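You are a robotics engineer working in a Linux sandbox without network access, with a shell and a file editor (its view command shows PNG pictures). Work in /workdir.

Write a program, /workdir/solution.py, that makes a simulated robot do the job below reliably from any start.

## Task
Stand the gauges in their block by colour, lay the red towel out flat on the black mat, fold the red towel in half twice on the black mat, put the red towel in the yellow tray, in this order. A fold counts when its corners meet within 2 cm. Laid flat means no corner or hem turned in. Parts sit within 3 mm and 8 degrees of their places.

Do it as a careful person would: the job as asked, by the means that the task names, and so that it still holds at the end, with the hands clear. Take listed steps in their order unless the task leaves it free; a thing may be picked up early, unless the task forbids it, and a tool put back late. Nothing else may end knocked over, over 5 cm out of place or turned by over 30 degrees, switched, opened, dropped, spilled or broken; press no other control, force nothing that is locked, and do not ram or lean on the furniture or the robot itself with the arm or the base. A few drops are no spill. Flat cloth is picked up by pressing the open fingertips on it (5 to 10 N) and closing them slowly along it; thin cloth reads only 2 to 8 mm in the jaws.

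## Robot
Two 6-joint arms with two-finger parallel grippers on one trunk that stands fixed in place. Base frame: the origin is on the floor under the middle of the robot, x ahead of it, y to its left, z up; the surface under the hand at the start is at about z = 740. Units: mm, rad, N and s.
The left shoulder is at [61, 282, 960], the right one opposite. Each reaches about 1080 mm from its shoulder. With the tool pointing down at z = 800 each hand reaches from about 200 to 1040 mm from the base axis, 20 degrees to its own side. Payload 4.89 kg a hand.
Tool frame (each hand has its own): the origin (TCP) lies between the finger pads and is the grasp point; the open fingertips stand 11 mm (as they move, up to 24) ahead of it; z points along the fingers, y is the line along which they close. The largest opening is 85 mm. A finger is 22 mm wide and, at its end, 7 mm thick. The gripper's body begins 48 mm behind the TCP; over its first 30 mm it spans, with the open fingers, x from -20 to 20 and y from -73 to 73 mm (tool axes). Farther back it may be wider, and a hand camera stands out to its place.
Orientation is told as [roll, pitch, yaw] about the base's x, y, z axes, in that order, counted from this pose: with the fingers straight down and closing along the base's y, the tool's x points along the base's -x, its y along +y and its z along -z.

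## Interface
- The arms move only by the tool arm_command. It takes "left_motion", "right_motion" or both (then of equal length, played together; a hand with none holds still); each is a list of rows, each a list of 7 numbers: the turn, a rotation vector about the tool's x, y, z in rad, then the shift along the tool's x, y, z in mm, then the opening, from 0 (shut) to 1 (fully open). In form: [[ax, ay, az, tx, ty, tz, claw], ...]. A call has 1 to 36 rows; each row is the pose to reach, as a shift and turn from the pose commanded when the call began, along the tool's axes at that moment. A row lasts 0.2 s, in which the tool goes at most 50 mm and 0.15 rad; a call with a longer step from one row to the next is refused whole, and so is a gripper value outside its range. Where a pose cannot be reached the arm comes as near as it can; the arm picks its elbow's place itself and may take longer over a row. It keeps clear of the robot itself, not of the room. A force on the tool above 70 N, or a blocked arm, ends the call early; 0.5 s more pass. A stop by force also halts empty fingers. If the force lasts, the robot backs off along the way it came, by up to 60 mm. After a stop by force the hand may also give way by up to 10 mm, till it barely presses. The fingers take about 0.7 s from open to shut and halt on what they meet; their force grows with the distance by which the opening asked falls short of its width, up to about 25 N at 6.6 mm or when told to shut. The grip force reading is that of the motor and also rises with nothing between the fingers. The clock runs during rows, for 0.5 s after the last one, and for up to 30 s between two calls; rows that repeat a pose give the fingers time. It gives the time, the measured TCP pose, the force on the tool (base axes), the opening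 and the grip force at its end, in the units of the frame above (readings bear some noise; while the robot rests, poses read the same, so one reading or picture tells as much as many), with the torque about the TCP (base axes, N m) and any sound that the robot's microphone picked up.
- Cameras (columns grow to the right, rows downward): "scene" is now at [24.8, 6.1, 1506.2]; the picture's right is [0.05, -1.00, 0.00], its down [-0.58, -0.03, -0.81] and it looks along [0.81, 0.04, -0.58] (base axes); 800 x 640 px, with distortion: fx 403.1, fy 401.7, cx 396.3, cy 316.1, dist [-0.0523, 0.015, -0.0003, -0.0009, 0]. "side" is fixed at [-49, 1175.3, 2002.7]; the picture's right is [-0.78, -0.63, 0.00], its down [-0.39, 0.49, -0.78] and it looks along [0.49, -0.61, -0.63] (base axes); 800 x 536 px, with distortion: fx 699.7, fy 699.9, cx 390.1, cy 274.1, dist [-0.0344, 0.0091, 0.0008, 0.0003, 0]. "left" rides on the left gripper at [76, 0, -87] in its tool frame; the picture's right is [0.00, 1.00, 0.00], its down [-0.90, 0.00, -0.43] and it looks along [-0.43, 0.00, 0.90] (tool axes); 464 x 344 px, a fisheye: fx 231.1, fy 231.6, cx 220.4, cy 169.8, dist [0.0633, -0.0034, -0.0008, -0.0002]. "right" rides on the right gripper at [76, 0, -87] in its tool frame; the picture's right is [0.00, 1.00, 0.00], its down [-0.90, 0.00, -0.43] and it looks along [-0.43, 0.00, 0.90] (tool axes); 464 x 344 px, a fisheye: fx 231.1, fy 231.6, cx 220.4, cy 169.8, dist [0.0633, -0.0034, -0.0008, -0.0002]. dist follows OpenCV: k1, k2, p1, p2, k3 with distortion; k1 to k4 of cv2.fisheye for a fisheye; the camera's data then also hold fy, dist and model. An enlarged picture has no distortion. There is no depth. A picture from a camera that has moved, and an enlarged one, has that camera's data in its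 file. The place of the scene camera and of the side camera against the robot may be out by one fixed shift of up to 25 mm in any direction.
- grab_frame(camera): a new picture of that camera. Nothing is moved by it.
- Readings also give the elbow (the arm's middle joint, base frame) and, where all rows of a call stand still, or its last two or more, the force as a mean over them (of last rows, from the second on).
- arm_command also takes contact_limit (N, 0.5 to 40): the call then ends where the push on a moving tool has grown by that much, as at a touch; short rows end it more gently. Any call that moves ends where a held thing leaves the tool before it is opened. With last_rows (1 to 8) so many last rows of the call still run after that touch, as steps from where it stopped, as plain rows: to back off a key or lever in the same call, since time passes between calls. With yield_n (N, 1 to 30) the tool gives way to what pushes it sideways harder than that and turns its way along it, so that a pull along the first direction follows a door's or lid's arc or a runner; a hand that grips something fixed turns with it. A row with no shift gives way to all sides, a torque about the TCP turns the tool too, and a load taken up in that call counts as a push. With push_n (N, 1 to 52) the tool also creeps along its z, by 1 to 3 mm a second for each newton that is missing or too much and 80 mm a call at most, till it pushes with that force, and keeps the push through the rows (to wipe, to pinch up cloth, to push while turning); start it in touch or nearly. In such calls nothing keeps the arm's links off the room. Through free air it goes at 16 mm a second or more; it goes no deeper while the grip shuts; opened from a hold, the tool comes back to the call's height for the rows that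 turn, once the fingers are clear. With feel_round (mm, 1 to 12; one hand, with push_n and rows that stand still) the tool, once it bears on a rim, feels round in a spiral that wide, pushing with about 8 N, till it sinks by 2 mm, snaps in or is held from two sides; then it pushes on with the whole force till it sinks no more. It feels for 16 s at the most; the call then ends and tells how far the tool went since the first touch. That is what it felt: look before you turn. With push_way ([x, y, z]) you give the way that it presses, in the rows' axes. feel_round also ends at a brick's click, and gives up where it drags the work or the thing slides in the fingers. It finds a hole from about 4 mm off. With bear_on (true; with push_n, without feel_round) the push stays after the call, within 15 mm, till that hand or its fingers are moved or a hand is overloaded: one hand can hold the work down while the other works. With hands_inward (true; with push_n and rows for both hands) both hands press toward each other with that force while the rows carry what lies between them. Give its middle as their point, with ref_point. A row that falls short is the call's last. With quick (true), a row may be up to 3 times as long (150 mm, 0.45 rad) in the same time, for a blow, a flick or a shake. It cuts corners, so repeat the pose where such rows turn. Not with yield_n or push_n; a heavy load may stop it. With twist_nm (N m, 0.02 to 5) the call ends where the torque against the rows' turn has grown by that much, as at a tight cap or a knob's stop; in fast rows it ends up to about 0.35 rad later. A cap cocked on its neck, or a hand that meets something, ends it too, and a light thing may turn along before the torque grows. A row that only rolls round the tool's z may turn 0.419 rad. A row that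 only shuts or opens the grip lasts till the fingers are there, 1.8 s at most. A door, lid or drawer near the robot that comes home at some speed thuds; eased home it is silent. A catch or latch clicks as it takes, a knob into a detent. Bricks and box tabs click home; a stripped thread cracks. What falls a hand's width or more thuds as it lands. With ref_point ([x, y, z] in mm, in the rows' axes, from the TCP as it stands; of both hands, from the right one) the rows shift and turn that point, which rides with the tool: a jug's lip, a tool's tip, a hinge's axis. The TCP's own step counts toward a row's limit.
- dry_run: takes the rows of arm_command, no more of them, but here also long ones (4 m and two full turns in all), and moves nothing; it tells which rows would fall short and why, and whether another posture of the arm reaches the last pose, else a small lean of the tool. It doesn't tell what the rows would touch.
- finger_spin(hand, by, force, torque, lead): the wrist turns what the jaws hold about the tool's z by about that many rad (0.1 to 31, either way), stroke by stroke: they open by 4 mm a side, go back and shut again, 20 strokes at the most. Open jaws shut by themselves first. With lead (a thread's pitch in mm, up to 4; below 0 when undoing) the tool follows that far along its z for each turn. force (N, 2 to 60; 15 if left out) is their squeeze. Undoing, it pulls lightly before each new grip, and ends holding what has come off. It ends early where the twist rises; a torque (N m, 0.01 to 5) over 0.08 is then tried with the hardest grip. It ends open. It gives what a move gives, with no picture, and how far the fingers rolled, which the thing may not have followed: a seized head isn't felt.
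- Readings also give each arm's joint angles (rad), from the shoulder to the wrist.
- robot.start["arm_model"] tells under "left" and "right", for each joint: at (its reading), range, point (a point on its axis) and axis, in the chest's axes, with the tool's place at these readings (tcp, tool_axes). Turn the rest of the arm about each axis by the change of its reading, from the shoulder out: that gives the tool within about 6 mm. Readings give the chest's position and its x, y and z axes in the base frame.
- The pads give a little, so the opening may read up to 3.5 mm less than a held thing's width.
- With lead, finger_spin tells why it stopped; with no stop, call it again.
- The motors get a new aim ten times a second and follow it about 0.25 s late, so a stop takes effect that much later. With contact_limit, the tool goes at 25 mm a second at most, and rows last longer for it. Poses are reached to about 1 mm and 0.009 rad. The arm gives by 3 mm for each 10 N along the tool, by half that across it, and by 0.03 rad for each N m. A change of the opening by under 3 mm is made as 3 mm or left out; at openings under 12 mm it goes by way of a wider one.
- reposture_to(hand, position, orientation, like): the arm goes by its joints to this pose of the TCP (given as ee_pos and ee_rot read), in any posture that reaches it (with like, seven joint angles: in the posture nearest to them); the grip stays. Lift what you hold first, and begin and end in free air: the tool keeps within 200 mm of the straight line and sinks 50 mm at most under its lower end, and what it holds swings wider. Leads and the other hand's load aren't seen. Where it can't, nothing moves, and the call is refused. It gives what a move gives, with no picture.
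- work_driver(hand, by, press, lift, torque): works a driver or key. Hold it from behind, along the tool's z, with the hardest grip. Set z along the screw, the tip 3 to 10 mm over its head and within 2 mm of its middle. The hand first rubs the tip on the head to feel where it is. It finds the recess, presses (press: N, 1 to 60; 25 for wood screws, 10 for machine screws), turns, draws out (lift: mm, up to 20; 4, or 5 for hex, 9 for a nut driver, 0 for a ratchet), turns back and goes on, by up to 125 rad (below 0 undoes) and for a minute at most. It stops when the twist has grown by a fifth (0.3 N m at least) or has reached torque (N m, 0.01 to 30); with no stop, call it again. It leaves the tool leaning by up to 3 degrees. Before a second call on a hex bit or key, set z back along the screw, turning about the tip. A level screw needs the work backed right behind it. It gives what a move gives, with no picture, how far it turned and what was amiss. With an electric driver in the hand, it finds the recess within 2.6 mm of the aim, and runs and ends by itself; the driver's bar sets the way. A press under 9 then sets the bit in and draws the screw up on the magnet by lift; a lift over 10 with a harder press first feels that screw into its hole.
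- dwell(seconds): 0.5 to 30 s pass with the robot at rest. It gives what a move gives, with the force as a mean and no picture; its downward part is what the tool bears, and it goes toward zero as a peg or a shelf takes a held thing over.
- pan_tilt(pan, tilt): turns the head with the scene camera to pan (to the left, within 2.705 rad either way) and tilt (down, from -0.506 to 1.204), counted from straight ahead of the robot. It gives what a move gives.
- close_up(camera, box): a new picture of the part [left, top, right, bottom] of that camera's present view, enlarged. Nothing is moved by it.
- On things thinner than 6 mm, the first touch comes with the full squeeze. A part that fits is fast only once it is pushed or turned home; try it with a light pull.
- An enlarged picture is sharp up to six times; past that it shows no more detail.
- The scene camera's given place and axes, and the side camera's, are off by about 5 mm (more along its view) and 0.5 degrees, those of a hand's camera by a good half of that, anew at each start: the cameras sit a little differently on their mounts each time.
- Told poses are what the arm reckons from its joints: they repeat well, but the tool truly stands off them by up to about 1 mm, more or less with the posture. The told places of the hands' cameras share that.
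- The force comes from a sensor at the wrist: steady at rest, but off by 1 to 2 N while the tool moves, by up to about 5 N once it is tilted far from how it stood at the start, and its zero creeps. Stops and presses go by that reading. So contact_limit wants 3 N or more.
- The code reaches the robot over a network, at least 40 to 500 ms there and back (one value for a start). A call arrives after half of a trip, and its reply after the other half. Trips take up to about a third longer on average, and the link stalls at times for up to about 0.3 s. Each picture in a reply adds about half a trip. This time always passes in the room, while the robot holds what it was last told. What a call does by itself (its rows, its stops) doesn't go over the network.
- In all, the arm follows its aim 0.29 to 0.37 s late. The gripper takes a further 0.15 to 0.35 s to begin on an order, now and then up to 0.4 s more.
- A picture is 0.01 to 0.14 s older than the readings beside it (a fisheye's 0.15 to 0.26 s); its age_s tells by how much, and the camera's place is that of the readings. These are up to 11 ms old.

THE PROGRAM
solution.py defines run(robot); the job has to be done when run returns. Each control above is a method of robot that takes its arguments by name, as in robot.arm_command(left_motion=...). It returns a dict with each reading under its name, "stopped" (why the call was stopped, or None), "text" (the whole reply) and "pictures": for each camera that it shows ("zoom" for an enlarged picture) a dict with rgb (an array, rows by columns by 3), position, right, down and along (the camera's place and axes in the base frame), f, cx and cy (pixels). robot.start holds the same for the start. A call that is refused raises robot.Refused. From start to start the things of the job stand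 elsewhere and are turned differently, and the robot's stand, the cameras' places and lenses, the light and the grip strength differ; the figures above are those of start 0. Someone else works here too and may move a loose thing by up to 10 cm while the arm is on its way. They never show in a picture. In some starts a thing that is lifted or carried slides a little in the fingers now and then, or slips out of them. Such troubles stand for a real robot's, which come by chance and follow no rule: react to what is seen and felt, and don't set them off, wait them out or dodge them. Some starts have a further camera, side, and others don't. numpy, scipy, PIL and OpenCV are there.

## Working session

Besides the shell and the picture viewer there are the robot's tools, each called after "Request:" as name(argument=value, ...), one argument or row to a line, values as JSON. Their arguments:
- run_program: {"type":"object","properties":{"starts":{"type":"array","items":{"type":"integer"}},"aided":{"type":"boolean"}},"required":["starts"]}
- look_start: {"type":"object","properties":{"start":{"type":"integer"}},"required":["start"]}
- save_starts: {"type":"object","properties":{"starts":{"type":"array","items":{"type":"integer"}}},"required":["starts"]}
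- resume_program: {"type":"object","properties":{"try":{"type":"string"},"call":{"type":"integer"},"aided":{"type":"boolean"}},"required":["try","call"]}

Start 0 reads:
clock: 0.0
left_ee_pos: [612.7, 291.3, 1044.2]
left_ee_rot: [0.0, 0.0, 0.0]
left_wrist_force: [0.0, 0.0, 0.0]
left_moment: [0.0, 0.0, 0.0]
left_grip_width: 85.2
left_grasp_force: 0.1
left_joint angles: [-0.01, 0.166, 0.0, 1.644, 1.81, 1.571, -0.01]
left_elbow: [131.1, 414.0, 1378.8]
right_ee_pos: [712.3, -279.7, 1004.7]
right_ee_rot: [0.0, 0.0, 0.0]
right_wrist_force: [0.0, 0.0, 0.0]
right_moment: [0.0, 0.0, 0.0]
right_grip_width: 85.2
right_grasp_force: 0.0
right_joint angles: [0.01, 0.424, 0.0, 1.407, 1.831, 1.571, 0.01]
right_elbow: [235.0, -411.0, 1347.0]
chest position: [0.1, 0.2, 959.9]
chest axes: [[1.0, -0.0004, 0.0], [0.0004, 1.0, 0.0], [0.0, 0.0, 1.0]]
head pan, tilt: [0.056, 0.621]
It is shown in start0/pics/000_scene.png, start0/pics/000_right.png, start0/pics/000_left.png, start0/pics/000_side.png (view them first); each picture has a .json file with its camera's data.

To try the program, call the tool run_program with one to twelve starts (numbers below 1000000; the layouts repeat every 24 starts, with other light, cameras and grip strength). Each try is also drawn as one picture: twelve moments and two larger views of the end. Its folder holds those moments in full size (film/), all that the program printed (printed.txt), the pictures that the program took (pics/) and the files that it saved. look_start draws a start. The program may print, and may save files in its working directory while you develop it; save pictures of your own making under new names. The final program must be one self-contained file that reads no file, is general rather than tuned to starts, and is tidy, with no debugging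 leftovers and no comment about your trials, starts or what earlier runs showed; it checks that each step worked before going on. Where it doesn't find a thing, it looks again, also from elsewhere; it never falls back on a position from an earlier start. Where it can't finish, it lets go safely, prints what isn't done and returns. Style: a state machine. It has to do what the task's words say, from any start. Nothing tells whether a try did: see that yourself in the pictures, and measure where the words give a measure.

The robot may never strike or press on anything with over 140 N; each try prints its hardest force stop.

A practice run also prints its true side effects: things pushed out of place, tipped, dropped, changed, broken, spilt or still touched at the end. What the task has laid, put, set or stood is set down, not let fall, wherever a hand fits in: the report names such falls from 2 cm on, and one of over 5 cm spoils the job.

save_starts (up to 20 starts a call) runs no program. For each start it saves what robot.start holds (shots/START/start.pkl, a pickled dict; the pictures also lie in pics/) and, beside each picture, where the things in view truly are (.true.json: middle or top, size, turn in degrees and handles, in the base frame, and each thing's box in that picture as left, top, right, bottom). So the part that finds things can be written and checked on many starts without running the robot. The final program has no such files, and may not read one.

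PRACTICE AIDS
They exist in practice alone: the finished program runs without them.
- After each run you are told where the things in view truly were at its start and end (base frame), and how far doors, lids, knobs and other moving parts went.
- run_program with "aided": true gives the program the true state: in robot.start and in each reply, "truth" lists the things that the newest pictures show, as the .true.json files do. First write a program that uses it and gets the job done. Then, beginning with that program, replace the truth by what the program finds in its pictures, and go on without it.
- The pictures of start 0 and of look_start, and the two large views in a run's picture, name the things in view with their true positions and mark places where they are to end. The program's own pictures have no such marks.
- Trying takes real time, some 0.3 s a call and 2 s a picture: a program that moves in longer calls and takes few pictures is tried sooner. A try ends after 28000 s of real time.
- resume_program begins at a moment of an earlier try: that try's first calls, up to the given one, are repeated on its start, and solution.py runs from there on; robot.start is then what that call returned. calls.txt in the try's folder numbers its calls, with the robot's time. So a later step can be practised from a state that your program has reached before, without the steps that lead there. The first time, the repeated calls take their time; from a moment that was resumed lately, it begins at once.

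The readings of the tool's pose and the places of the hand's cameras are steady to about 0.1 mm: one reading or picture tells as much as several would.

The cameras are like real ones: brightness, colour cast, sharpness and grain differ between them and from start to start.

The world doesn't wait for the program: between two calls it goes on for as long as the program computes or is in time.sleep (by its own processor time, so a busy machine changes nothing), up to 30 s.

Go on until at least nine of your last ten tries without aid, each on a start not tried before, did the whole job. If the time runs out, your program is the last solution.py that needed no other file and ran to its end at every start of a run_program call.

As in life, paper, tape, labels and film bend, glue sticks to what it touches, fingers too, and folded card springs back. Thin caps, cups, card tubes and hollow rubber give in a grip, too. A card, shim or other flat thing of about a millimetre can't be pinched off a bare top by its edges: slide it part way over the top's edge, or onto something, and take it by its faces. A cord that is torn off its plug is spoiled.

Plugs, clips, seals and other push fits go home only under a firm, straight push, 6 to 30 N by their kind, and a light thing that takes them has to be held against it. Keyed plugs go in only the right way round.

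```bash
cd /workdir; ls -laR . | head -100; cat start0/pics/*.json; nproc; free -g; python3 --version
```

```text
.:
total 16
drwxr-xr-x  4 agent agent 4096 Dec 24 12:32 .
drwxr-xr-x 22 root  root  4096 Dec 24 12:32 ..
drwxr-xr-x  2 agent agent 4096 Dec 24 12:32 pics
drwxr-xr-x  3 agent agent 4096 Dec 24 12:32 start0

./pics:
total 8
drwxr-xr-x 2 agent agent 4096 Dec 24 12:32 .
drwxr-xr-x 4 agent agent 4096 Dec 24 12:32 ..

./start0:
total 12
drwxr-xr-x 3 agent agent 4096 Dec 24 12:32 .
drwxr-xr-x 4 agent agent 4096 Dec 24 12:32 ..
drwxr-xr-x 2 agent agent 4096 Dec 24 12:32 pics

./start0/pics:
total 1692
drwxr-xr-x 2 agent agent   4096 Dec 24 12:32 .
drwxr-xr-x 3 agent agent   4096 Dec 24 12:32 ..
-rw-r--r-- 1 agent agent    269 Jan  1  1970 000_left.json
-rw-r--r-- 1 agent agent 214117 Jan  1  1970 000_left.png
-rw-r--r-- 1 agent agent    270 Jan  1  1970 000_right.json
-rw-r--r-- 1 agent agent 204217 Jan  1  1970 000_right.png
-rw-r--r-- 1 agent agent    271 Jan  1  1970 000_scene.json
-rw-r--r-- 1 agent agent 692244 Jan  1  1970 000_scene.png
-rw-r--r-- 1 agent agent    275 Jan  1  1970 000_side.json
-rw-r--r-- 1 agent agent 588192 Jan  1  1970 000_side.png
{"position": [536.4, 292.1, 1131.0], "right": [0.001, 1.0, 0.001], "down": [0.9021, -0.0013, 0.4316], "along": [0.4316, 0.0004, -0.9021], "f": 231.1, "cx": 220.4, "cy": 169.8, "fy": 231.6, "dist": [0.0633, -0.0034, -0.0008, -0.0002], "model": "fisheye", "age_s": 0.181}{"position": [635.7, -280.3, 1090.5], "right": [0.0005, 1.0, 0.0009], "down": [0.902, -0.0008, 0.4317], "along": [0.4317, 0.0005, -0.902], "f": 231.1, "cx": 220.4, "cy": 169.8, "fy": 231.6, "dist": [0.0633, -0.0034, -0.0008, -0.0002], "model": "fisheye", "age_s": 0.215}{"position": [24.8, 6.1, 1506.2], "right": [0.0548, -0.9985, 0.0], "down": [-0.5817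, -0.032, -0.8127], "along": [0.8115, 0.0446, -0.5826], "f": 403.1, "cx": 396.3, "cy": 316.1, "fy": 401.7, "dist": [-0.0523, 0.015, -0.0003, -0.0009, 0], "model": "radial", "age_s": 0.027}{"position": [-49.0, 1175.3, 2002.7], "right": [-0.777, -0.6295, 0.0], "down": [-0.3948, 0.4873, -0.7789], "along": [0.4904, -0.6052, -0.6271], "f": 699.7, "cx": 390.1, "cy": 274.1, "fy": 699.9, "dist": [-0.0344, 0.0091, 0.0008, 0.0003, 0], "model": "radial", "age_s": 0.036}2
               total        used        free      shared  buff/cache   available
Mem:               3           0           3           0           0           3
Swap:              0           0           0
Python 3.13.15
```

View /workdir/start0/pics/000_scene.png

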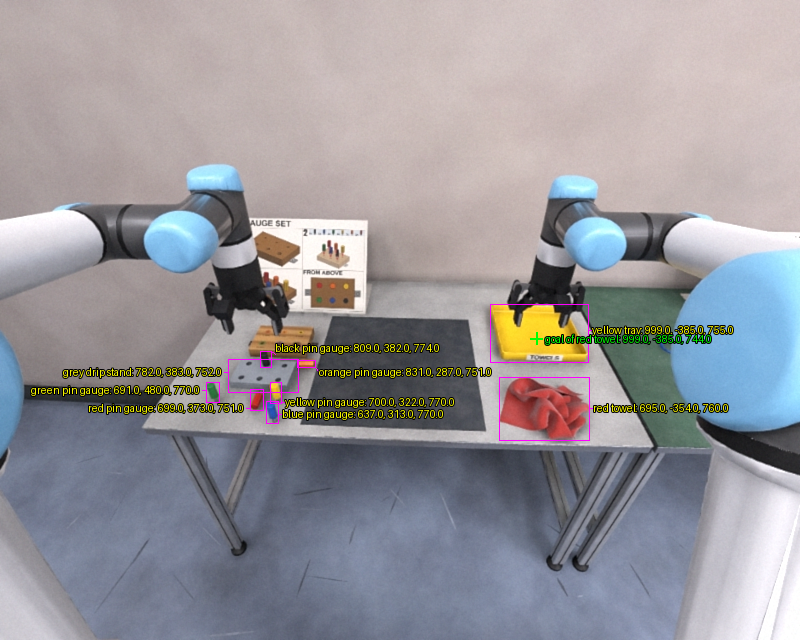

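View /workdir/start0/pics/000_side.png

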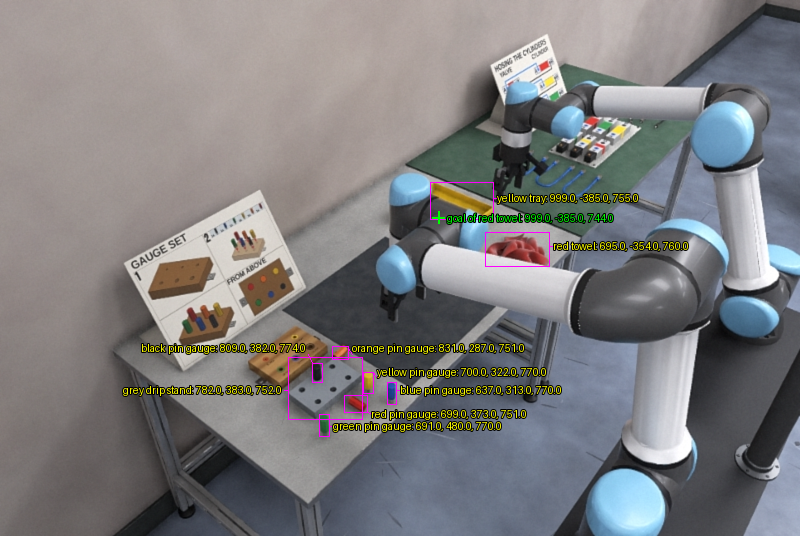

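View /workdir/start0/pics/000_left.png

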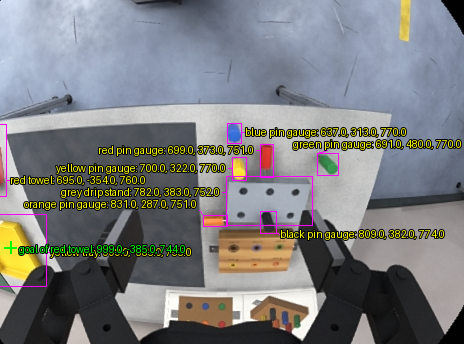

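View /workdir/start0/pics/000_right.png

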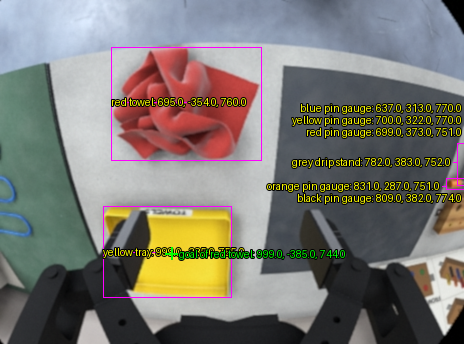

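Request:
save_starts(
  starts=[0,1,2,3,4,5,6,7,8,9,10,11,12,13,14,15,16,17,18,19],
)

```text
shots/0: start.pkl, pics/000_scene.true.json, pics/000_right.true.json, pics/000_left.true.json, pics/000_side.true.json
shots/1: start.pkl, pics/000_scene.true.json, pics/000_right.true.json, pics/000_left.true.json, pics/000_side.true.json
shots/2: start.pkl, pics/000_scene.true.json, pics/000_right.true.json, pics/000_left.true.json, pics/000_side.true.json
shots/3: start.pkl, pics/000_scene.true.json, pics/000_right.true.json, pics/000_left.true.json, pics/000_side.true.json
shots/4: start.pkl, pics/000_scene.true.json, pics/000_right.true.json, pics/000_left.true.json, pics/000_side.true.json
shots/5: start.pkl, pics/000_scene.true.json, pics/000_right.true.json, pics/000_left.true.json, pics/000_side.true.json
shots/6: start.pkl, pics/000_scene.true.json, pics/000_right.true.json, pics/000_left.true.json, pics/000_side.true.json
shots/7: start.pkl, pics/000_scene.true.json, pics/000_right.true.json, pics/000_left.true.json, pics/000_side.true.json
shots/8: start.pkl, pics/000_scene.true.json, pics/000_right.true.json, pics/000_left.true.json, pics/000_side.true.json
shots/9: start.pkl, pics/000_scene.true.json, pics/000_right.true.json, pics/000_left.true.json, pics/000_side.true.json
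shots/10: start.pkl, pics/000_scene.true.json, pics/000_right.true.json, pics/000_left.true.json, pics/000_side.true.json
shots/11: start.pkl, pics/000_scene.true.json, pics/000_right.true.json, pics/000_left.true.json, pics/000_side.true.json
shots/12: start.pkl, pics/000_scene.true.json, pics/000_right.true.json, pics/000_left.true.json, pics/000_side.true.json
shots/13: start.pkl, pics/000_scene.true.json, pics/000_right.true.json, pics/000_left.true.json, pics/000_side.true.json
shots/14: start.pkl, pics/000_scene.true.json, pics/000_right.true.json, pics/000_left.true.json, pics/000_side.true.json
shots/15: start.pkl, pics/000_scene.true.json, pics/000_right.true.json, pics/000_left.true.json, pics/000_side.true.json
shots/16: start.pkl, pics/000_scene.true.json, pics/000_right.true.json, pics/000_left.true.json, pics/000_side.true.json
shots/17: start.pkl, pics/000_scene.true.json, pics/000_right.true.json, pics/000_left.true.json, pics/000_side.true.json
shots/18: start.pkl, pics/000_scene.true.json, pics/000_right.true.json, pics/000_left.true.json, pics/000_side.true.json
shots/19: start.pkl, pics/000_scene.true.json, pics/000_right.true.json, pics/000_left.true.json, pics/000_side.true.json
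```

Request:
save_starts(
  starts=[20,21,22,23,24,25,26,27,28,29,30,31,32,33,34,35,36,37,38,39],
)

```text
shots/20: start.pkl, pics/000_scene.true.json, pics/000_right.true.json, pics/000_left.true.json, pics/000_side.true.json
shots/21: start.pkl, pics/000_scene.true.json, pics/000_right.true.json, pics/000_left.true.json, pics/000_side.true.json
shots/22: start.pkl, pics/000_scene.true.json, pics/000_right.true.json, pics/000_left.true.json, pics/000_side.true.json
shots/23: start.pkl, pics/000_scene.true.json, pics/000_right.true.json, pics/000_left.true.json, pics/000_side.true.json
shots/24: start.pkl, pics/000_scene.true.json, pics/000_right.true.json, pics/000_left.true.json, pics/000_side.true.json
shots/25: start.pkl, pics/000_scene.true.json, pics/000_right.true.json, pics/000_left.true.json, pics/000_side.true.json
shots/26: start.pkl, pics/000_scene.true.json, pics/000_right.true.json, pics/000_left.true.json, pics/000_side.true.json
shots/27: start.pkl, pics/000_scene.true.json, pics/000_right.true.json, pics/000_left.true.json, pics/000_side.true.json
shots/28: start.pkl, pics/000_scene.true.json, pics/000_right.true.json, pics/000_left.true.json, pics/000_side.true.json
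shots/29: start.pkl, pics/000_scene.true.json, pics/000_right.true.json, pics/000_left.true.json, pics/000_side.true.json
shots/30: start.pkl, pics/000_scene.true.json, pics/000_right.true.json, pics/000_left.true.json, pics/000_side.true.json
shots/31: start.pkl, pics/000_scene.true.json, pics/000_right.true.json, pics/000_left.true.json, pics/000_side.true.json
shots/32: start.pkl, pics/000_scene.true.json, pics/000_right.true.json, pics/000_left.true.json, pics/000_side.true.json
shots/33: start.pkl, pics/000_scene.true.json, pics/000_right.true.json, pics/000_left.true.json, pics/000_side.true.json
shots/34: start.pkl, pics/000_scene.true.json, pics/000_right.true.json, pics/000_left.true.json, pics/000_side.true.json
shots/35: start.pkl, pics/000_scene.true.json, pics/000_right.true.json, pics/000_left.true.json, pics/000_side.true.json
shots/36: start.pkl, pics/000_scene.true.json, pics/000_right.true.json, pics/000_left.true.json, pics/000_side.true.json
shots/37: start.pkl, pics/000_scene.true.json, pics/000_right.true.json, pics/000_left.true.json, pics/000_side.true.json
shots/38: start.pkl, pics/000_scene.true.json, pics/000_right.true.json, pics/000_left.true.json, pics/000_side.true.json
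shots/39: start.pkl, pics/000_scene.true.json, pics/000_right.true.json, pics/000_left.true.json, pics/000_side.true.json
```

```bash
cd /workdir; ls shots/0 shots/0/pics; cat shots/0/pics/000_scene.true.json; python3 -c "
import pickle
d=pickle.load(open('shots/0/start.pkl','rb'))
for k,v in d.items():
    if k=='pictures':
        for c,p in v.items(): print(c,{a:(b.shape if hasattr(b,'shape') else b) for a,b in p.items()})
    else: print(k,':',v)
"; pip list 2>/dev/null
```

```text
shots/0:
pics
start.pkl

shots/0/pics:
000_left.json
000_left.png
000_left.true.json
000_right.json
000_right.png
000_right.true.json
000_scene.json
000_scene.png
000_scene.true.json
000_side.json
000_side.png
000_side.true.json
{"time_s": 0.0, "things": [{"name": "red pin gauge", "centre": [699.0, 373.0, 751.0], "size": [21.0, 21.0, 60.0], "yaw": -89.0, "tilt": 90, "foot_top_z": [736.0, 765.0], "box": [250, 389, 263, 410]}, {"name": "orange pin gauge", "centre": [831.0, 287.0, 751.0], "size": [21.0, 21.0, 60.0], "yaw": 4.0, "tilt": 90, "foot_top_z": [736.0, 765.0], "box": [297, 360, 315, 367]}, {"name": "yellow pin gauge", "centre": [700.0, 322.0, 770.0], "size": [21.0, 21.0, 60.0], "yaw": -101.0, "tilt": 0, "foot_top_z": [740.0, 800.0], "box": [270, 382, 281, 403]}, {"name": "green pin gauge", "centre": [691.0, 480.0, 770.0], "size": [21.0, 21.0, 60.0], "yaw": 111.0, "tilt": 0, "foot_top_z": [740.0, 800.0], "box": [206, 382, 219, 402]}, {"name": "blue pin gauge", "centre": [637.0, 313.0, 770.0], "size": [21.0, 21.0, 60.0], "yaw": -44.0, "tilt": 0, "foot_top_z": [740.0, 800.0], "box": [266, 401, 278, 423]}, {"name": "black pin gauge", "centre": [809.0, 382.0, 774.0], "size": [21.0, 21.0, 60.0], "yaw": -92.0, "tilt": 0, "foot_top_z": [744.0, 804.0], "box": [260, 351, 271, 367]}, {"name":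 "red towel", "centre": [695.0, -354.0, 760.0], "corners": [[728.0, -441.0, 770.0], [759.0, -268.0, 777.0], [660.0, -225.0, 741.0], [608.0, -383.0, 755.0]], "top_z": 800.0, "own_corners": [[702.0, -393.0, 743.0], [715.0, -438.0, 763.0], [728.0, -441.0, 770.0], [660.0, -225.0, 741.0]], "lies_open": 0.26, "box": [499, 377, 589, 440]}, {"name": "black mat", "top": [850.0, 30.0, 742.0], "size": [440.0, 440.0], "yaw": -90.0}, {"name": "towel tray", "top": [999.0, -385.0, 744.0], "size": [234.0, 234.0], "yaw": -90.0}, {"name": "grey drip stand", "centre": [782.0, 383.0, 752.0], "size": [156.0, 90.0, 24.0], "yaw": -92.0, "tilt": 0, "foot_top_z": [740.0, 764.0], "box": [228, 359, 298, 392]}, {"name": "yellow tray", "centre": [999.0, -385.0, 755.0], "size": [240.0, 240.0, 30.0], "yaw": -90.0, "tilt": 0, "foot_top_z": [740.0, 770.0], "box": [490, 304, 588, 362]}]}stopped : None
text : clock: 0.0
left_ee_pos: [612.7, 291.3, 1044.2]
left_ee_rot: [0.0, 0.0, 0.0]
left_wrist_force: [0.0, 0.0, 0.0]
left_moment: [0.0, 0.0, 0.0]
left_grip_width: 85.2
left_grasp_force: 0.1
left_joint angles: [-0.01, 0.166, 0.0, 1.644, 1.81, 1.571, -0.01]
left_elbow: [131.1, 414.0, 1378.8]
right_ee_pos: [712.3, -279.7, 1004.7]
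right_ee_rot: [0.0, 0.0, 0.0]
right_wrist_force: [0.0, 0.0, 0.0]
right_moment: [0.0, 0.0, 0.0]
right_grip_width: 85.2
right_grasp_force: 0.0
right_joint angles: [0.01, 0.424, 0.0, 1.407, 1.831, 1.571, 0.01]
right_elbow: [235.0, -411.0, 1347.0]
chest position: [0.1, 0.2, 959.9]
chest axes: [[1.0, -0.0004, 0.0], [0.0004, 1.0, 0.0], [0.0, 0.0, 1.0]]
head pan, tilt: [0.056, 0.621]
clock : 0.0
left_ee_pos : [612.7, 291.3, 1044.2]
left_ee_rot : [0.0, 0.0, 0.0]
left_wrist_force : [0.0, 0.0, 0.0]
left_moment : [0.0, 0.0, 0.0]
left_grip_width : 85.2
left_grasp_force : 0.1
left_joint angles : [-0.01, 0.166, 0.0, 1.644, 1.81, 1.571, -0.01]
left_elbow : [131.1, 414.0, 1378.8]
right_ee_pos : [712.3, -279.7, 1004.7]
right_ee_rot : [0.0, 0.0, 0.0]
right_wrist_force : [0.0, 0.0, 0.0]
right_moment : [0.0, 0.0, 0.0]
right_grip_width : 85.2
right_grasp_force : 0.0
right_joint angles : [0.01, 0.424, 0.0, 1.407, 1.831, 1.571, 0.01]
right_elbow : [235.0, -411.0, 1347.0]
chest position : [0.1, 0.2, 959.9]
chest axes : [[1.0, -0.0004, 0.0], [0.0004, 1.0, 0.0], [0.0, 0.0, 1.0]]
head pan, tilt : [0.056, 0.621]
scene {'position': (3,), 'right': (3,), 'down': (3,), 'along': (3,), 'f': 403.1, 'cx': 396.3, 'cy': 316.1, 'fy': 401.7, 'dist': (5,), 'model': 'radial', 'age_s': 0.027, 'rgb': (640, 800, 3)}
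right {'position': (3,), 'right': (3,), 'down': (3,), 'along': (3,), 'f': 231.1, 'cx': 220.4, 'cy': 169.8, 'fy': 231.6, 'dist': (4,), 'model': 'fisheye', 'age_s': 0.215, 'rgb': (344, 464, 3)}
left {'position': (3,), 'right': (3,), 'down': (3,), 'along': (3,), 'f': 231.1, 'cx': 220.4, 'cy': 169.8, 'fy': 231.6, 'dist': (4,), 'model': 'fisheye', 'age_s': 0.181, 'rgb': (344, 464, 3)}
side {'position': (3,), 'right': (3,), 'down': (3,), 'along': (3,), 'f': 699.7, 'cx': 390.1, 'cy': 274.1, 'fy': 699.9, 'dist': (5,), 'model': 'radial', 'age_s': 0.036, 'rgb': (536, 800, 3)}
arm_model : {'left': {'at': [-0.0103, 0.16616, 0.0, 1.64393, 1.8106, 1.57045, -0.0103], 'range': [[-2.96706, 2.96706], [-1.65806, 1.95477], [0.0, 0.0], [0.03491, 2.86234], [-1.15192, 4.76475], [-2.96706, 2.96706], [-3.05433, 3.05433]], 'point': [[60.0, 420.0, 0.0], [61.4, 282.0, 0.0], [61.4, 282.0, 0.0], [130.3, 413.7, 419.2], [511.2, 417.6, 326.3], [512.5, 290.6, 326.3], [612.5, 291.6, 226.3]], 'axis': [[0.0, 0.0, -1.0], [-0.0102, 0.9999, 0.0], [0.0, 0.0, 0.0], [-0.0102, 0.9999, 0.0], [0.0102, -0.9999, 0.0], [0.9999, 0.0102, 0.0006], [-0.0006, 0.0003, 1.0]], 'slides': [False, False, False, False, False, False, False], 'tcp': [612.6, 291.6, 84.3], 'tool_axes': [[-1.0, 0.0001, -0.0006], [0.0001, 1.0, -0.0003], [0.0006, -0.0003, -1.0]]}, 'right': {'at': [0.00995, 0.42377, 0.0, 1.40708, 1.83137, 1.57097, 0.00977], 'range': [[-2.96706, 2.96706], [-1.65806, 1.95477], [0.0, 0.0], [0.03491, 2.86234], [-1.15192, 4.76475], [-2.96706, 2.96706], [-3.05433, 3.05433]], 'point': [[60.0, -420.0, 0.0], [58.6, -282.0, 0.0], [58.6, -282.0, 0.0], [234.7, -411.2, 387.4], [613.5, -407.4, 286.6], [612.2, -280.5, 286.6], [712.3, -279.5, 186.7]], 'axis': [[0.0, 0.0, 1.0], [-0.01, 0.9999, 0.0], [0.0, 0.0, 0.0], [-0.01, 0.9999, 0.0],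 [0.01, -0.9999, 0.0], [-1.0, -0.01, -0.0006], [0.0006, -0.0002, -1.0]], 'slides': [False, False, False, False, False, False, False], 'tcp': [712.4, -279.5, 44.6], 'tool_axes': [[-1.0, -0.0002, -0.0006], [-0.0002, 1.0, -0.0002], [0.0006, -0.0002, -1.0]]}}
```

```bash
cd /workdir; mkdir -p dev; cat > dev/m1.py <<'E'
import pickle, json, cv2, numpy as np
ims=[]
for s in range(24):
    d=pickle.load(open(f'shots/{s}/start.pkl','rb'))
    im=d['scene']['rgb'][150:500,100:700].copy()
    cv2.putText(im,str(s),(5,25),0,0.9,(255,255,0),2)
    ims.append(im)
for k in range(2):
    g=np.vstack([np.hstack(ims[k*12+i*3:k*12+i*3+3]) for i in range(4)])
    cv2.imwrite(f'dev/m{k}.png',g[...,::-1])
for s in range(40):
    d=pickle.load(open(f'shots/{s}/start.pkl','rb'))
    T={}
    for c in ['scene','left','right','side']:
        try:
            for t in json.load(open(f'shots/{s}/pics/000_{c}.true.json'))['things']: T[t['name']]=t
        except FileNotFoundError: pass
    print('==',s,'side' in d, d['left_ee_pos'],d['right_ee_pos'],d['chest position'],d['head pan, tilt'], d['scene']['position'])
    if s<24 or s==24:
      for n,t in T.items():
        print('   ',n,{k:v for k,v in t.items() if k not in('name','box','corners','own_corners')})
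E
python3 dev/m1.py > dev/truths.txt; grep == dev/truths.txt; head -120 dev/truths.txt
```

```text
Traceback (most recent call last):
  File "/workdir/dev/m1.py", line 5, in <module>
    im=d['scene']['rgb'][150:500,100:700].copy()
       ~^^^^^^^^^
KeyError: 'scene'
```

View /workdir/dev/m0.png

```text
The path /workdir/dev/m0.png does not exist. Please provide a valid path.
```

View /workdir/dev/m1.png

```text
The path /workdir/dev/m1.png does not exist. Please provide a valid path.
```

```bash
cd /workdir; sed -i "s/d\['scene'\]/d['pictures']['scene']/g; s/'side' in d,/'side' in d['pictures'],/" dev/m1.py; python3 dev/m1.py > dev/truths.txt; grep == dev/truths.txt; head -80 dev/truths.txt
```

```text
== 0 True [612.7, 291.3, 1044.2] [712.3, -279.7, 1004.7] [0.1, 0.2, 959.9] [0.056, 0.621] [  24.8    6.1 1506.2]
== 1 True [624.9, 220.0, 989.0] [527.1, -191.2, 1006.3] [-0.0, 0.1, 959.8] [-0.014, 0.737] [ 1.8600e+01 -1.4000e+00  1.4938e+03]
== 2 True [670.0, 258.7, 1010.7] [647.8, -195.8, 1008.2] [-0.1, 0.2, 959.8] [0.009, 0.656] [2.3100e+01 1.0000e+00 1.5024e+03]
== 3 True [588.1, 446.3, 1085.5] [554.7, -78.9, 1091.7] [-0.0, 0.1, 959.9] [0.164, 0.621] [  23.5   18.2 1506.3]
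== 4 True [578.3, 164.4, 1091.0] [648.7, -299.3, 1092.9] [-0.1, 0.0, 960.0] [-0.024, 0.565] [  27.5   -2.7 1512.6]
== 5 True [503.1, 247.4, 1067.9] [631.6, -355.9, 1090.7] [-0.1, 0.1, 960.0] [-0.005, 0.737] [ 1.8600e+01 -6.0000e-01  1.4939e+03]
== 6 True [637.2, 268.7, 1035.4] [644.8, -312.5, 993.9] [-0.0, -0.0, 960.0] [0.066, 0.785] [  15.2    6.8 1488.9]
== 7 True [402.8, 626.5, 998.6] [531.0, -179.2, 1070.6] [0.0, 0.1, 959.9] [-0.023, 0.73] [  19.    -2.3 1494.7]
== 8 True [584.8, 268.3, 1056.1] [601.9, -233.2, 1052.0] [0.1, 0.1, 960.0] [0.098, 0.567] [  26.9   11.  1512.3]
== 9 True [665.2, 308.2, 1025.5] [513.4, -224.5, 1030.5] [0.3, -0.1, 960.0] [0.031, 0.66] [  22.9    3.4 1502.1]
== 10 True [555.4, 215.9, 1053.5] [540.1, -150.6, 1028.1] [0.0, 0.1, 959.9] [-0.059, 0.66] [  22.8   -6.6 1502.2]
== 11 True [645.8, 378.7, 1028.1] [539.4, -151.9, 1041.9] [0.1, -0.1, 959.8] [0.119, 0.747] [  17.2   12.3 1492.8]
== 12 True [405.7, 600.1, 1035.7] [658.5, -307.1, 1028.9] [-0.0, 0.1, 960.1] [-0.115, 0.754] [  16.8  -11.9 1492. ]
== 13 True [398.3, 603.7, 994.4] [613.1, -280.1, 1014.8] [0.1, 0.2, 959.9] [-0.059, 0.737] [  18.4   -6.1 1493.8]
== 14 True [400.9, 588.2, 988.2] [545.1, -301.8, 1033.2] [0.1, 0.0, 959.9] [-0.038, 0.661] [  22.8   -4.2 1501.9]
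== 15 True [601.2, 239.3, 1079.1] [535.0, -167.1, 987.6] [0.1, 0.1, 960.0] [0.065, 0.766] [  16.6    6.7 1490.8]
== 16 True [636.3, 220.2, 996.1] [668.7, -278.6, 1005.0] [-0.0, -0.0, 960.0] [0.035, 0.719] [  19.6    3.6 1495.7]
== 17 True [689.2, 396.4, 1001.7] [709.3, -335.6, 1027.7] [-0.1, 0.1, 960.1] [-0.002, 0.74] [ 1.8400e+01 -2.0000e-01  1.4936e+03]
== 18 True [640.5, 315.6, 1052.8] [573.0, -178.1, 1065.5] [-0.0, -0.1, 960.2] [0.141, 0.595] [  25.1   15.9 1509.2]
== 19 True [671.7, 277.8, 1038.2] [513.8, -223.1, 1080.4] [0.0, 0.0, 959.9] [0.091, 0.777] [  15.6    9.3 1489.7]
== 20 True [401.9, 627.5, 1011.9] [525.5, -194.8, 1059.8] [0.1, -0.0, 959.8] [0.066, 0.667] [  22.4    7.2 1501.4]
== 21 True [539.6, 151.7, 1064.0] [509.5, -233.3, 1083.2] [-0.1, 0.0, 960.1] [0.024, 0.639] [  24.1    2.7 1504.4]
== 22 True [560.3, 207.8, 1091.3] [565.1, -247.0, 1023.2] [-0.0, -0.1, 959.9] [-0.049, 0.747] [  17.8   -5.1 1492.8]
== 23 True [637.7, 307.6, 987.8] [533.0, -173.9, 1084.7] [0.1, -0.0, 960.1] [-0.075, 0.567] [  27.1   -8.6 1512.4]
== 24 True [639.4, 320.0, 1088.1] [567.3, -245.1, 1063.4] [0.0, -0.0, 960.0] [0.056, 0.799] [  14.5    5.7 1487.5]
== 25 True [528.3, 187.1, 1072.6] [530.0, -182.7, 1069.1] [-0.1, -0.1, 960.0] [0.019, 0.752] [  17.6    2.  1492.2]
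== 26 True [504.3, 246.5, 1075.6] [575.9, -203.8, 984.3] [-0.2, -0.1, 960.0] [0.012, 0.59] [2.6500e+01 1.3000e+00 1.5098e+03]
== 27 True [680.6, 390.1, 1055.0] [627.3, -189.0, 1059.1] [0.1, 0.1, 960.1] [0.103, 0.787] [  14.9   10.4 1488.6]
== 28 True [539.7, 151.4, 1071.0] [511.5, -229.9, 1083.4] [-0.1, 0.0, 960.0] [-0.005, 0.668] [ 2.2500e+01 -6.0000e-01  1.5012e+03]
== 29 True [676.6, 319.9, 1065.1] [608.6, -242.8, 1030.7] [0.1, -0.1, 960.2] [0.003, 0.752] [1.7700e+01 5.0000e-01 1.4923e+03]
== 30 True [658.6, 285.1, 1051.6] [537.2, -162.0, 1029.3] [-0.1, 0.0, 960.0] [0.01, 0.738] [1.8500e+01 1.1000e+00 1.4937e+03]
== 31 True [518.9, 212.4, 1088.7] [576.5, -281.4, 1075.6] [-0.1, -0.2, 960.2] [-0.01, 0.616] [ 2.5200e+01 -1.2000e+00  1.5069e+03]
== 32 True [527.1, 191.4, 1059.0] [544.0, -264.2, 1062.0] [0.0, 0.0, 960.1] [-0.026, 0.56] [  27.7   -3.1 1513.3]
== 33 True [589.9, 215.2, 1004.1] [562.0, -250.3, 1019.6] [0.0, -0.1, 960.1] [-0.009, 0.653] [ 2.3300e+01 -9.0000e-01  1.5029e+03]
== 34 True [611.2, 275.7, 1023.9] [663.5, -189.9, 1019.2] [-0.2, 0.1, 960.0] [0.014, 0.735] [  18.7    1.5 1494. ]
== 35 True [518.9, 358.5, 1049.4] [567.0, -203.1, 1004.3] [0.1, 0.0, 960.1] [0.115, 0.768] [  16.    11.8 1490.6]
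== 36 True [537.6, 157.2, 1052.9] [711.7, -351.4, 1008.8] [-0.1, -0.0, 959.9] [-0.11, 0.752] [  17.   -11.3 1492.2]
== 37 True [538.1, 156.9, 1084.4] [649.0, -249.2, 1059.4] [-0.1, 0.1, 960.1] [-0.044, 0.719] [  19.5   -4.6 1495.7]
== 38 True [705.5, 247.4, 998.8] [534.7, -269.0, 1043.7] [-0.1, -0.2, 960.2] [-0.166, 0.67] [  21.   -17.9 1500.9]
== 39 True [620.4, 298.4, 1091.3] [541.2, -246.9, 991.2] [0.1, -0.0, 960.1] [0.124, 0.616] [  24.3   13.8 1506.9]
== 0 True [612.7, 291.3, 1044.2] [712.3, -279.7, 1004.7] [0.1, 0.2, 959.9] [0.056, 0.621] [  24.8    6.1 1506.2]
    red pin gauge {'centre': [699.0, 373.0, 751.0], 'size': [21.0, 21.0, 60.0], 'yaw': -89.0, 'tilt': 90, 'foot_top_z': [736.0, 765.0]}
    orange pin gauge {'centre': [831.0, 287.0, 751.0], 'size': [21.0, 21.0, 60.0], 'yaw': 4.0, 'tilt': 90, 'foot_top_z': [736.0, 765.0]}
    yellow pin gauge {'centre': [700.0, 322.0, 770.0], 'size': [21.0, 21.0, 60.0], 'yaw': -101.0, 'tilt': 0, 'foot_top_z': [740.0, 800.0]}
    green pin gauge {'centre': [691.0, 480.0, 770.0], 'size': [21.0, 21.0, 60.0], 'yaw': 111.0, 'tilt': 0, 'foot_top_z': [740.0, 800.0]}
    blue pin gauge {'centre': [637.0, 313.0, 770.0], 'size': [21.0, 21.0, 60.0], 'yaw': -44.0, 'tilt': 0, 'foot_top_z': [740.0, 800.0]}
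    black pin gauge {'centre': [809.0, 382.0, 774.0], 'size': [21.0, 21.0, 60.0], 'yaw': -92.0, 'tilt': 0, 'foot_top_z': [744.0, 804.0]}
    red towel {'centre': [695.0, -354.0, 760.0], 'top_z': 800.0, 'lies_open': 0.26}
    black mat {'top': [850.0, 30.0, 742.0], 'size': [440.0, 440.0], 'yaw': -90.0}
    towel tray {'top': [999.0, -385.0, 744.0], 'size': [234.0, 234.0], 'yaw': -90.0}
    grey drip stand {'centre': [782.0, 383.0, 752.0], 'size': [156.0, 90.0, 24.0], 'yaw': -92.0, 'tilt': 0, 'foot_top_z': [740.0, 764.0]}
    yellow tray {'centre': [999.0, -385.0, 755.0], 'size': [240.0, 240.0, 30.0], 'yaw': -90.0, 'tilt': 0, 'foot_top_z': [740.0, 770.0]}
== 1 True [624.9, 220.0, 989.0] [527.1, -191.2, 1006.3] [-0.0, 0.1, 959.8] [-0.014, 0.737] [ 1.8600e+01 -1.4000e+00  1.4938e+03]
    red pin gauge {'centre': [679.0, 311.0, 750.0], 'size': [21.0, 21.0, 60.0], 'yaw': 57.0, 'tilt': 90, 'foot_top_z': [740.0, 761.0]}
    orange pin gauge {'centre': [760.0, 227.0, 770.0], 'size': [21.0, 21.0, 60.0], 'yaw': -8.0, 'tilt': 0, 'foot_top_z': [740.0, 800.0]}
    yellow pin gauge {'centre': [680.0, 235.0, 770.0], 'size': [21.0, 21.0, 60.0], 'yaw': -94.0, 'tilt': 0, 'foot_top_z': [740.0, 800.0]}
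    green pin gauge {'centre': [792.0, 433.0, 770.0], 'size': [21.0, 21.0, 60.0], 'yaw': -177.0, 'tilt': 0, 'foot_top_z': [740.0, 800.0]}
    blue pin gauge {'centre': [802.0, 470.0, 770.0], 'size': [21.0, 21.0, 60.0], 'yaw': -1.0, 'tilt': 0, 'foot_top_z': [740.0, 800.0]}
    black pin gauge {'centre': [850.0, 340.0, 767.0], 'size': [21.0, 21.0, 60.0], 'yaw': -28.0, 'tilt': 39, 'foot_top_z': [735.0, 799.0]}
    red towel {'centre': [732.0, -362.0, 758.0], 'top_z': 819.0, 'lies_open': 0.23}
    black mat {'top': [850.0, -20.0, 742.0], 'size': [440.0, 440.0], 'yaw': -90.0}
    towel tray {'top': [1087.0, -376.0, 744.0], 'size': [234.0, 234.0], 'yaw': -88.0}
    grey drip stand {'centre': [780.0, 320.0, 752.0], 'size': [156.0, 90.0, 24.0], 'yaw': -90.0, 'tilt': 0, 'foot_top_z': [740.0, 764.0]}
== 2 True [670.0, 258.7, 1010.7] [647.8, -195.8, 1008.2] [-0.1, 0.2, 959.8] [0.009, 0.656] [2.3100e+01 1.0000e+00 1.5024e+03]
    red pin gauge {'centre': [686.0, 348.0, 750.0], 'size': [21.0, 21.0, 60.0], 'yaw': -44.0, 'tilt': 90, 'foot_top_z': [740.0, 761.0]}
    orange pin gauge {'centre': [807.0, 320.0, 774.0], 'size': [21.0, 21.0, 60.0], 'yaw': -90.0, 'tilt': 0, 'foot_top_z': [744.0, 804.0]}
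    yellow pin gauge {'centre': [757.0, 279.0, 770.0], 'size': [21.0, 21.0, 60.0], 'yaw': 15.0, 'tilt': 0, 'foot_top_z': [740.0, 800.0]}
    green pin gauge {'centre': [681.0, 460.0, 770.0], 'size': [21.0, 21.0, 60.0], 'yaw': -6.0, 'tilt': 0, 'foot_top_z': [740.0, 800.0]}
    blue pin gauge {'centre': [682.0, 415.0, 770.0], 'size': [21.0, 21.0, 60.0], 'yaw': -71.0, 'tilt': 0, 'foot_top_z': [740.0, 800.0]}
    black pin gauge {'centre': [847.0, 391.0, 770.0], 'size': [21.0, 21.0, 60.0], 'yaw': -146.0, 'tilt': 0, 'foot_top_z': [740.0, 800.0]}
    red towel {'centre': [748.0, -345.0, 761.0], 'top_z': 808.0, 'lies_open': 0.23}
    black mat {'top': [850.0, 30.0, 742.0], 'size': [440.0, 440.0], 'yaw': -90.0}
    towel tray {'top': [1053.0, -366.0, 744.0], 'size': [234.0, 234.0], 'yaw': -70.0}
    grey drip stand {'centre': [780.0, 370.0, 752.0], 'size': [156.0, 90.0, 24.0], 'yaw': -90.0, 'tilt': 0, 'foot_top_z': [740.0, 764.0]}
== 3 True [588.1, 446.3, 1085.5] [554.7, -78.9, 1091.7] [-0.0, 0.1, 959.9] [0.164, 0.621] [  23.5   18.2 1506.3]
    red pin gauge {'centre': [753.0, 470.0, 774.0], 'size': [21.0, 21.0, 60.0], 'yaw': -90.0, 'tilt': 0, 'foot_top_z': [744.0, 804.0]}
    orange pin gauge {'centre': [821.0, 352.0, 752.0], 'size': [21.0, 21.0, 60.0], 'yaw': -179.0, 'tilt': 90, 'foot_top_z': [740.0, 764.0]}
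    yellow pin gauge {'centre': [676.0, 418.0, 770.0], 'size': [21.0, 21.0, 60.0], 'yaw': 39.0, 'tilt': 0, 'foot_top_z': [740.0, 800.0]}
    green pin gauge {'centre': [732.0, 562.0, 770.0], 'size': [21.0, 21.0, 60.0], 'yaw': 15.0, 'tilt': 0, 'foot_top_z': [740.0, 800.0]}
    blue pin gauge {'centre': [743.0, 612.0, 770.0], 'size': [21.0, 21.0, 60.0], 'yaw': 159.0, 'tilt': 0, 'foot_top_z': [740.0, 800.0]}
    black pin gauge {'centre': [851.0, 530.0, 770.0], 'size': [21.0, 21.0, 60.0], 'yaw': 60.0, 'tilt': 0, 'foot_top_z': [740.0, 800.0]}
    red towel {'centre': [720.0, -260.0, 763.0], 'top_z': 824.0, 'lies_open': 0.22}
    black mat {'top': [850.0, 130.0, 742.0], 'size': [440.0, 440.0], 'yaw': -90.0}
    towel tray {'top': [1079.0, -261.0, 744.0], 'size': [234.0, 234.0], 'yaw': -59.0}
    grey drip stand {'centre': [780.0, 470.0, 752.0], 'size': [156.0, 90.0, 24.0], 'yaw': -90.0, 'tilt': 0, 'foot_top_z': [740.0, 764.0]}
== 4 True [578.3, 164.4, 1091.0] [648.7, -299.3, 1092.9] [-0.1, 0.0, 960.0] [-0.024, 0.565] [  27.5   -2.7 1512.6]
    red pin gauge {'centre': [708.0, 293.0, 750.0], 'size': [21.0, 21.0, 60.0], 'yaw': -168.0, 'tilt': 90, 'foot_top_z': [740.0, 761.0]}
    orange pin gauge {'centre': [815.0, 250.0, 770.0], 'size': [21.0, 21.0, 60.0], 'yaw': 21.0, 'tilt': 0, 'foot_top_z': [740.0, 800.0]}
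    yellow pin gauge {'centre': [755.0, 257.0, 750.0], 'size': [21.0, 21.0, 60.0], 'yaw': -9.0, 'tilt': 90, 'foot_top_z': [738.0, 762.0]}
    green pin gauge {'centre': [840.0, 414.0, 774.0], 'size': [21.0, 21.0, 60.0], 'yaw': -97.0, 'tilt': 0, 'foot_top_z': [744.0, 804.0]}
    blue pin gauge {'centre': [646.0, 268.0, 770.0], 'size': [21.0, 21.0, 60.0], 'yaw': -178.0, 'tilt': 0, 'foot_top_z': [740.0, 800.0]}
    black pin gauge {'centre': [833.0, 365.0, 774.0], 'size': [21.0, 21.0, 60.0], 'yaw': -97.0, 'tilt': 0, 'foot_top_z': [744.0, 804.0]}
    red towel {'centre': [716.0, -390.0, 762.0], 'top_z': 807.0, 'lies_open': 0.2}
    black mat {'top': [850.0, -20.0, 742.0], 'size': [440.0, 440.0], 'yaw': -90.0}
    towel tray {'top': [1073.0, -411.0, 744.0], 'size': [234.0, 234.0], 'yaw': -82.0}
== 5 True [503.1, 247.4, 1067.9] [631.6, -355.9, 1090.7] [-0.1, 0.1, 960.0] [-0.005, 0.737] [ 1.8600e+01 -6.0000e-01  1.4939e+03]
    red pin gauge {'centre': [668.0, 370.0, 750.0], 'size': [21.0, 21.0, 60.0], 'yaw': -73.0, 'tilt': 90, 'foot_top_z': [740.0, 761.0]}
    orange pin gauge {'centre': [832.0, 219.0, 770.0], 'size': [21.0, 21.0, 60.0], 'yaw': 59.0, 'tilt': 0, 'foot_top_z': [740.0, 800.0]}
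    yellow pin gauge {'centre': [712.0, 274.0, 770.0], 'size': [21.0, 21.0, 60.0], 'yaw': 71.0, 'tilt': 0, 'foot_top_z': [740.0, 800.0]}
    green pin gauge {'centre': [833.0, 441.0, 770.0], 'size': [21.0, 21.0, 60.0], 'yaw': -51.0, 'tilt': 0, 'foot_top_z': [740.0, 800.0]}
    blue pin gauge {'centre': [639.0, 425.0, 770.0], 'size': [21.0, 21.0, 60.0], 'yaw': -133.0, 'tilt': 0, 'foot_top_z': [740.0, 800.0]}
    black pin gauge {'centre': [807.0, 320.0, 774.0], 'size': [21.0, 21.0, 60.0], 'yaw': -90.0, 'tilt': 0, 'foot_top_z': [744.0, 804.0]}
    red towel {'centre': [724.0, -401.0, 760.0], 'top_z': 813.0, 'lies_open': 0.24}
    black mat {'top': [850.0, -20.0, 742.0], 'size': [440.0, 440.0], 'yaw': -90.0}
    towel tray {'top': [1055.0, -417.0, 744.0], 'size': [234.0, 234.0], 'yaw': -98.0}
    grey drip stand {'centre': [780.0, 320.0, 752.0], 'size': [156.0, 90.0, 24.0], 'yaw': -90.0, 'tilt': 0, 'foot_top_z': [740.0, 764.0]}
== 6 True [637.2, 268.7, 1035.4] [644.8, -312.5, 993.9] [-0.0, -0.0, 960.0] [0.066, 0.785] [  15.2    6.8 1488.9]
    red pin gauge {'centre': [644.0, 337.0, 750.0], 'size': [21.0, 21.0, 60.0], 'yaw': -4.0, 'tilt': 90, 'foot_top_z': [740.0, 761.0]}
    orange pin gauge {'centre': [826.0, 259.0, 751.0], 'size': [21.0, 21.0, 60.0], 'yaw': 174.0, 'tilt': 84, 'foot_top_z': [734.0, 768.0]}
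    yellow pin gauge {'centre': [666.0, 270.0, 770.0], 'size': [21.0, 21.0, 60.0], 'yaw': 126.0, 'tilt': 0, 'foot_top_z': [740.0, 800.0]}
    green pin gauge {'centre': [645.0, 486.0, 770.0], 'size': [21.0, 21.0, 60.0], 'yaw': 142.0, 'tilt': 0, 'foot_top_z': [740.0, 800.0]}
    blue pin gauge {'centre': [704.0, 450.0, 770.0], 'size': [21.0, 21.0, 60.0], 'yaw': 120.0, 'tilt': 0, 'foot_top_z': [740.0, 800.0]}
    black pin gauge {'centre': [807.0, 370.0, 774.0], 'size': [21.0, 21.0, 60.0], 'yaw': -90.0, 'tilt': 0, 'foot_top_z': [744.0, 804.0]}
    red towel {'centre': [741.0, -336.0, 760.0], 'top_z': 808.0, 'lies_open': 0.23}
    black mat {'top': [850.0, 30.0, 742.0], 'size': [440.0, 440.0], 'yaw': -90.0}
    towel tray {'top': [1080.0, -365.0, 744.0], 'size': [234.0, 234.0], 'yaw': -84.0}
    grey drip stand {'centre': [780.0, 370.0, 752.0], 'size': [156.0, 90.0, 24.0], 'yaw': -90.0, 'tilt': 0, 'foot_top_z': [740.0, 764.0]}
== 7 True [402.8, 626.5, 998.6] [531.0, -179.2, 1070.6] [0.0, 0.1, 959.9] [-0.023, 0.73] [  19.    -2.3 1494.7]
    red pin gauge {'centre': [711.0, 364.0, 750.0], 'size': [21.0, 21.0, 60.0], 'yaw': 174.0, 'tilt': 90, 'foot_top_z': [740.0, 761.0]}
    orange pin gauge {'centre': [839.0, 288.0, 770.0], 'size': [21.0, 21.0, 60.0], 'yaw': 34.0, 'tilt': 0, 'foot_top_z': [740.0, 800.0]}
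```

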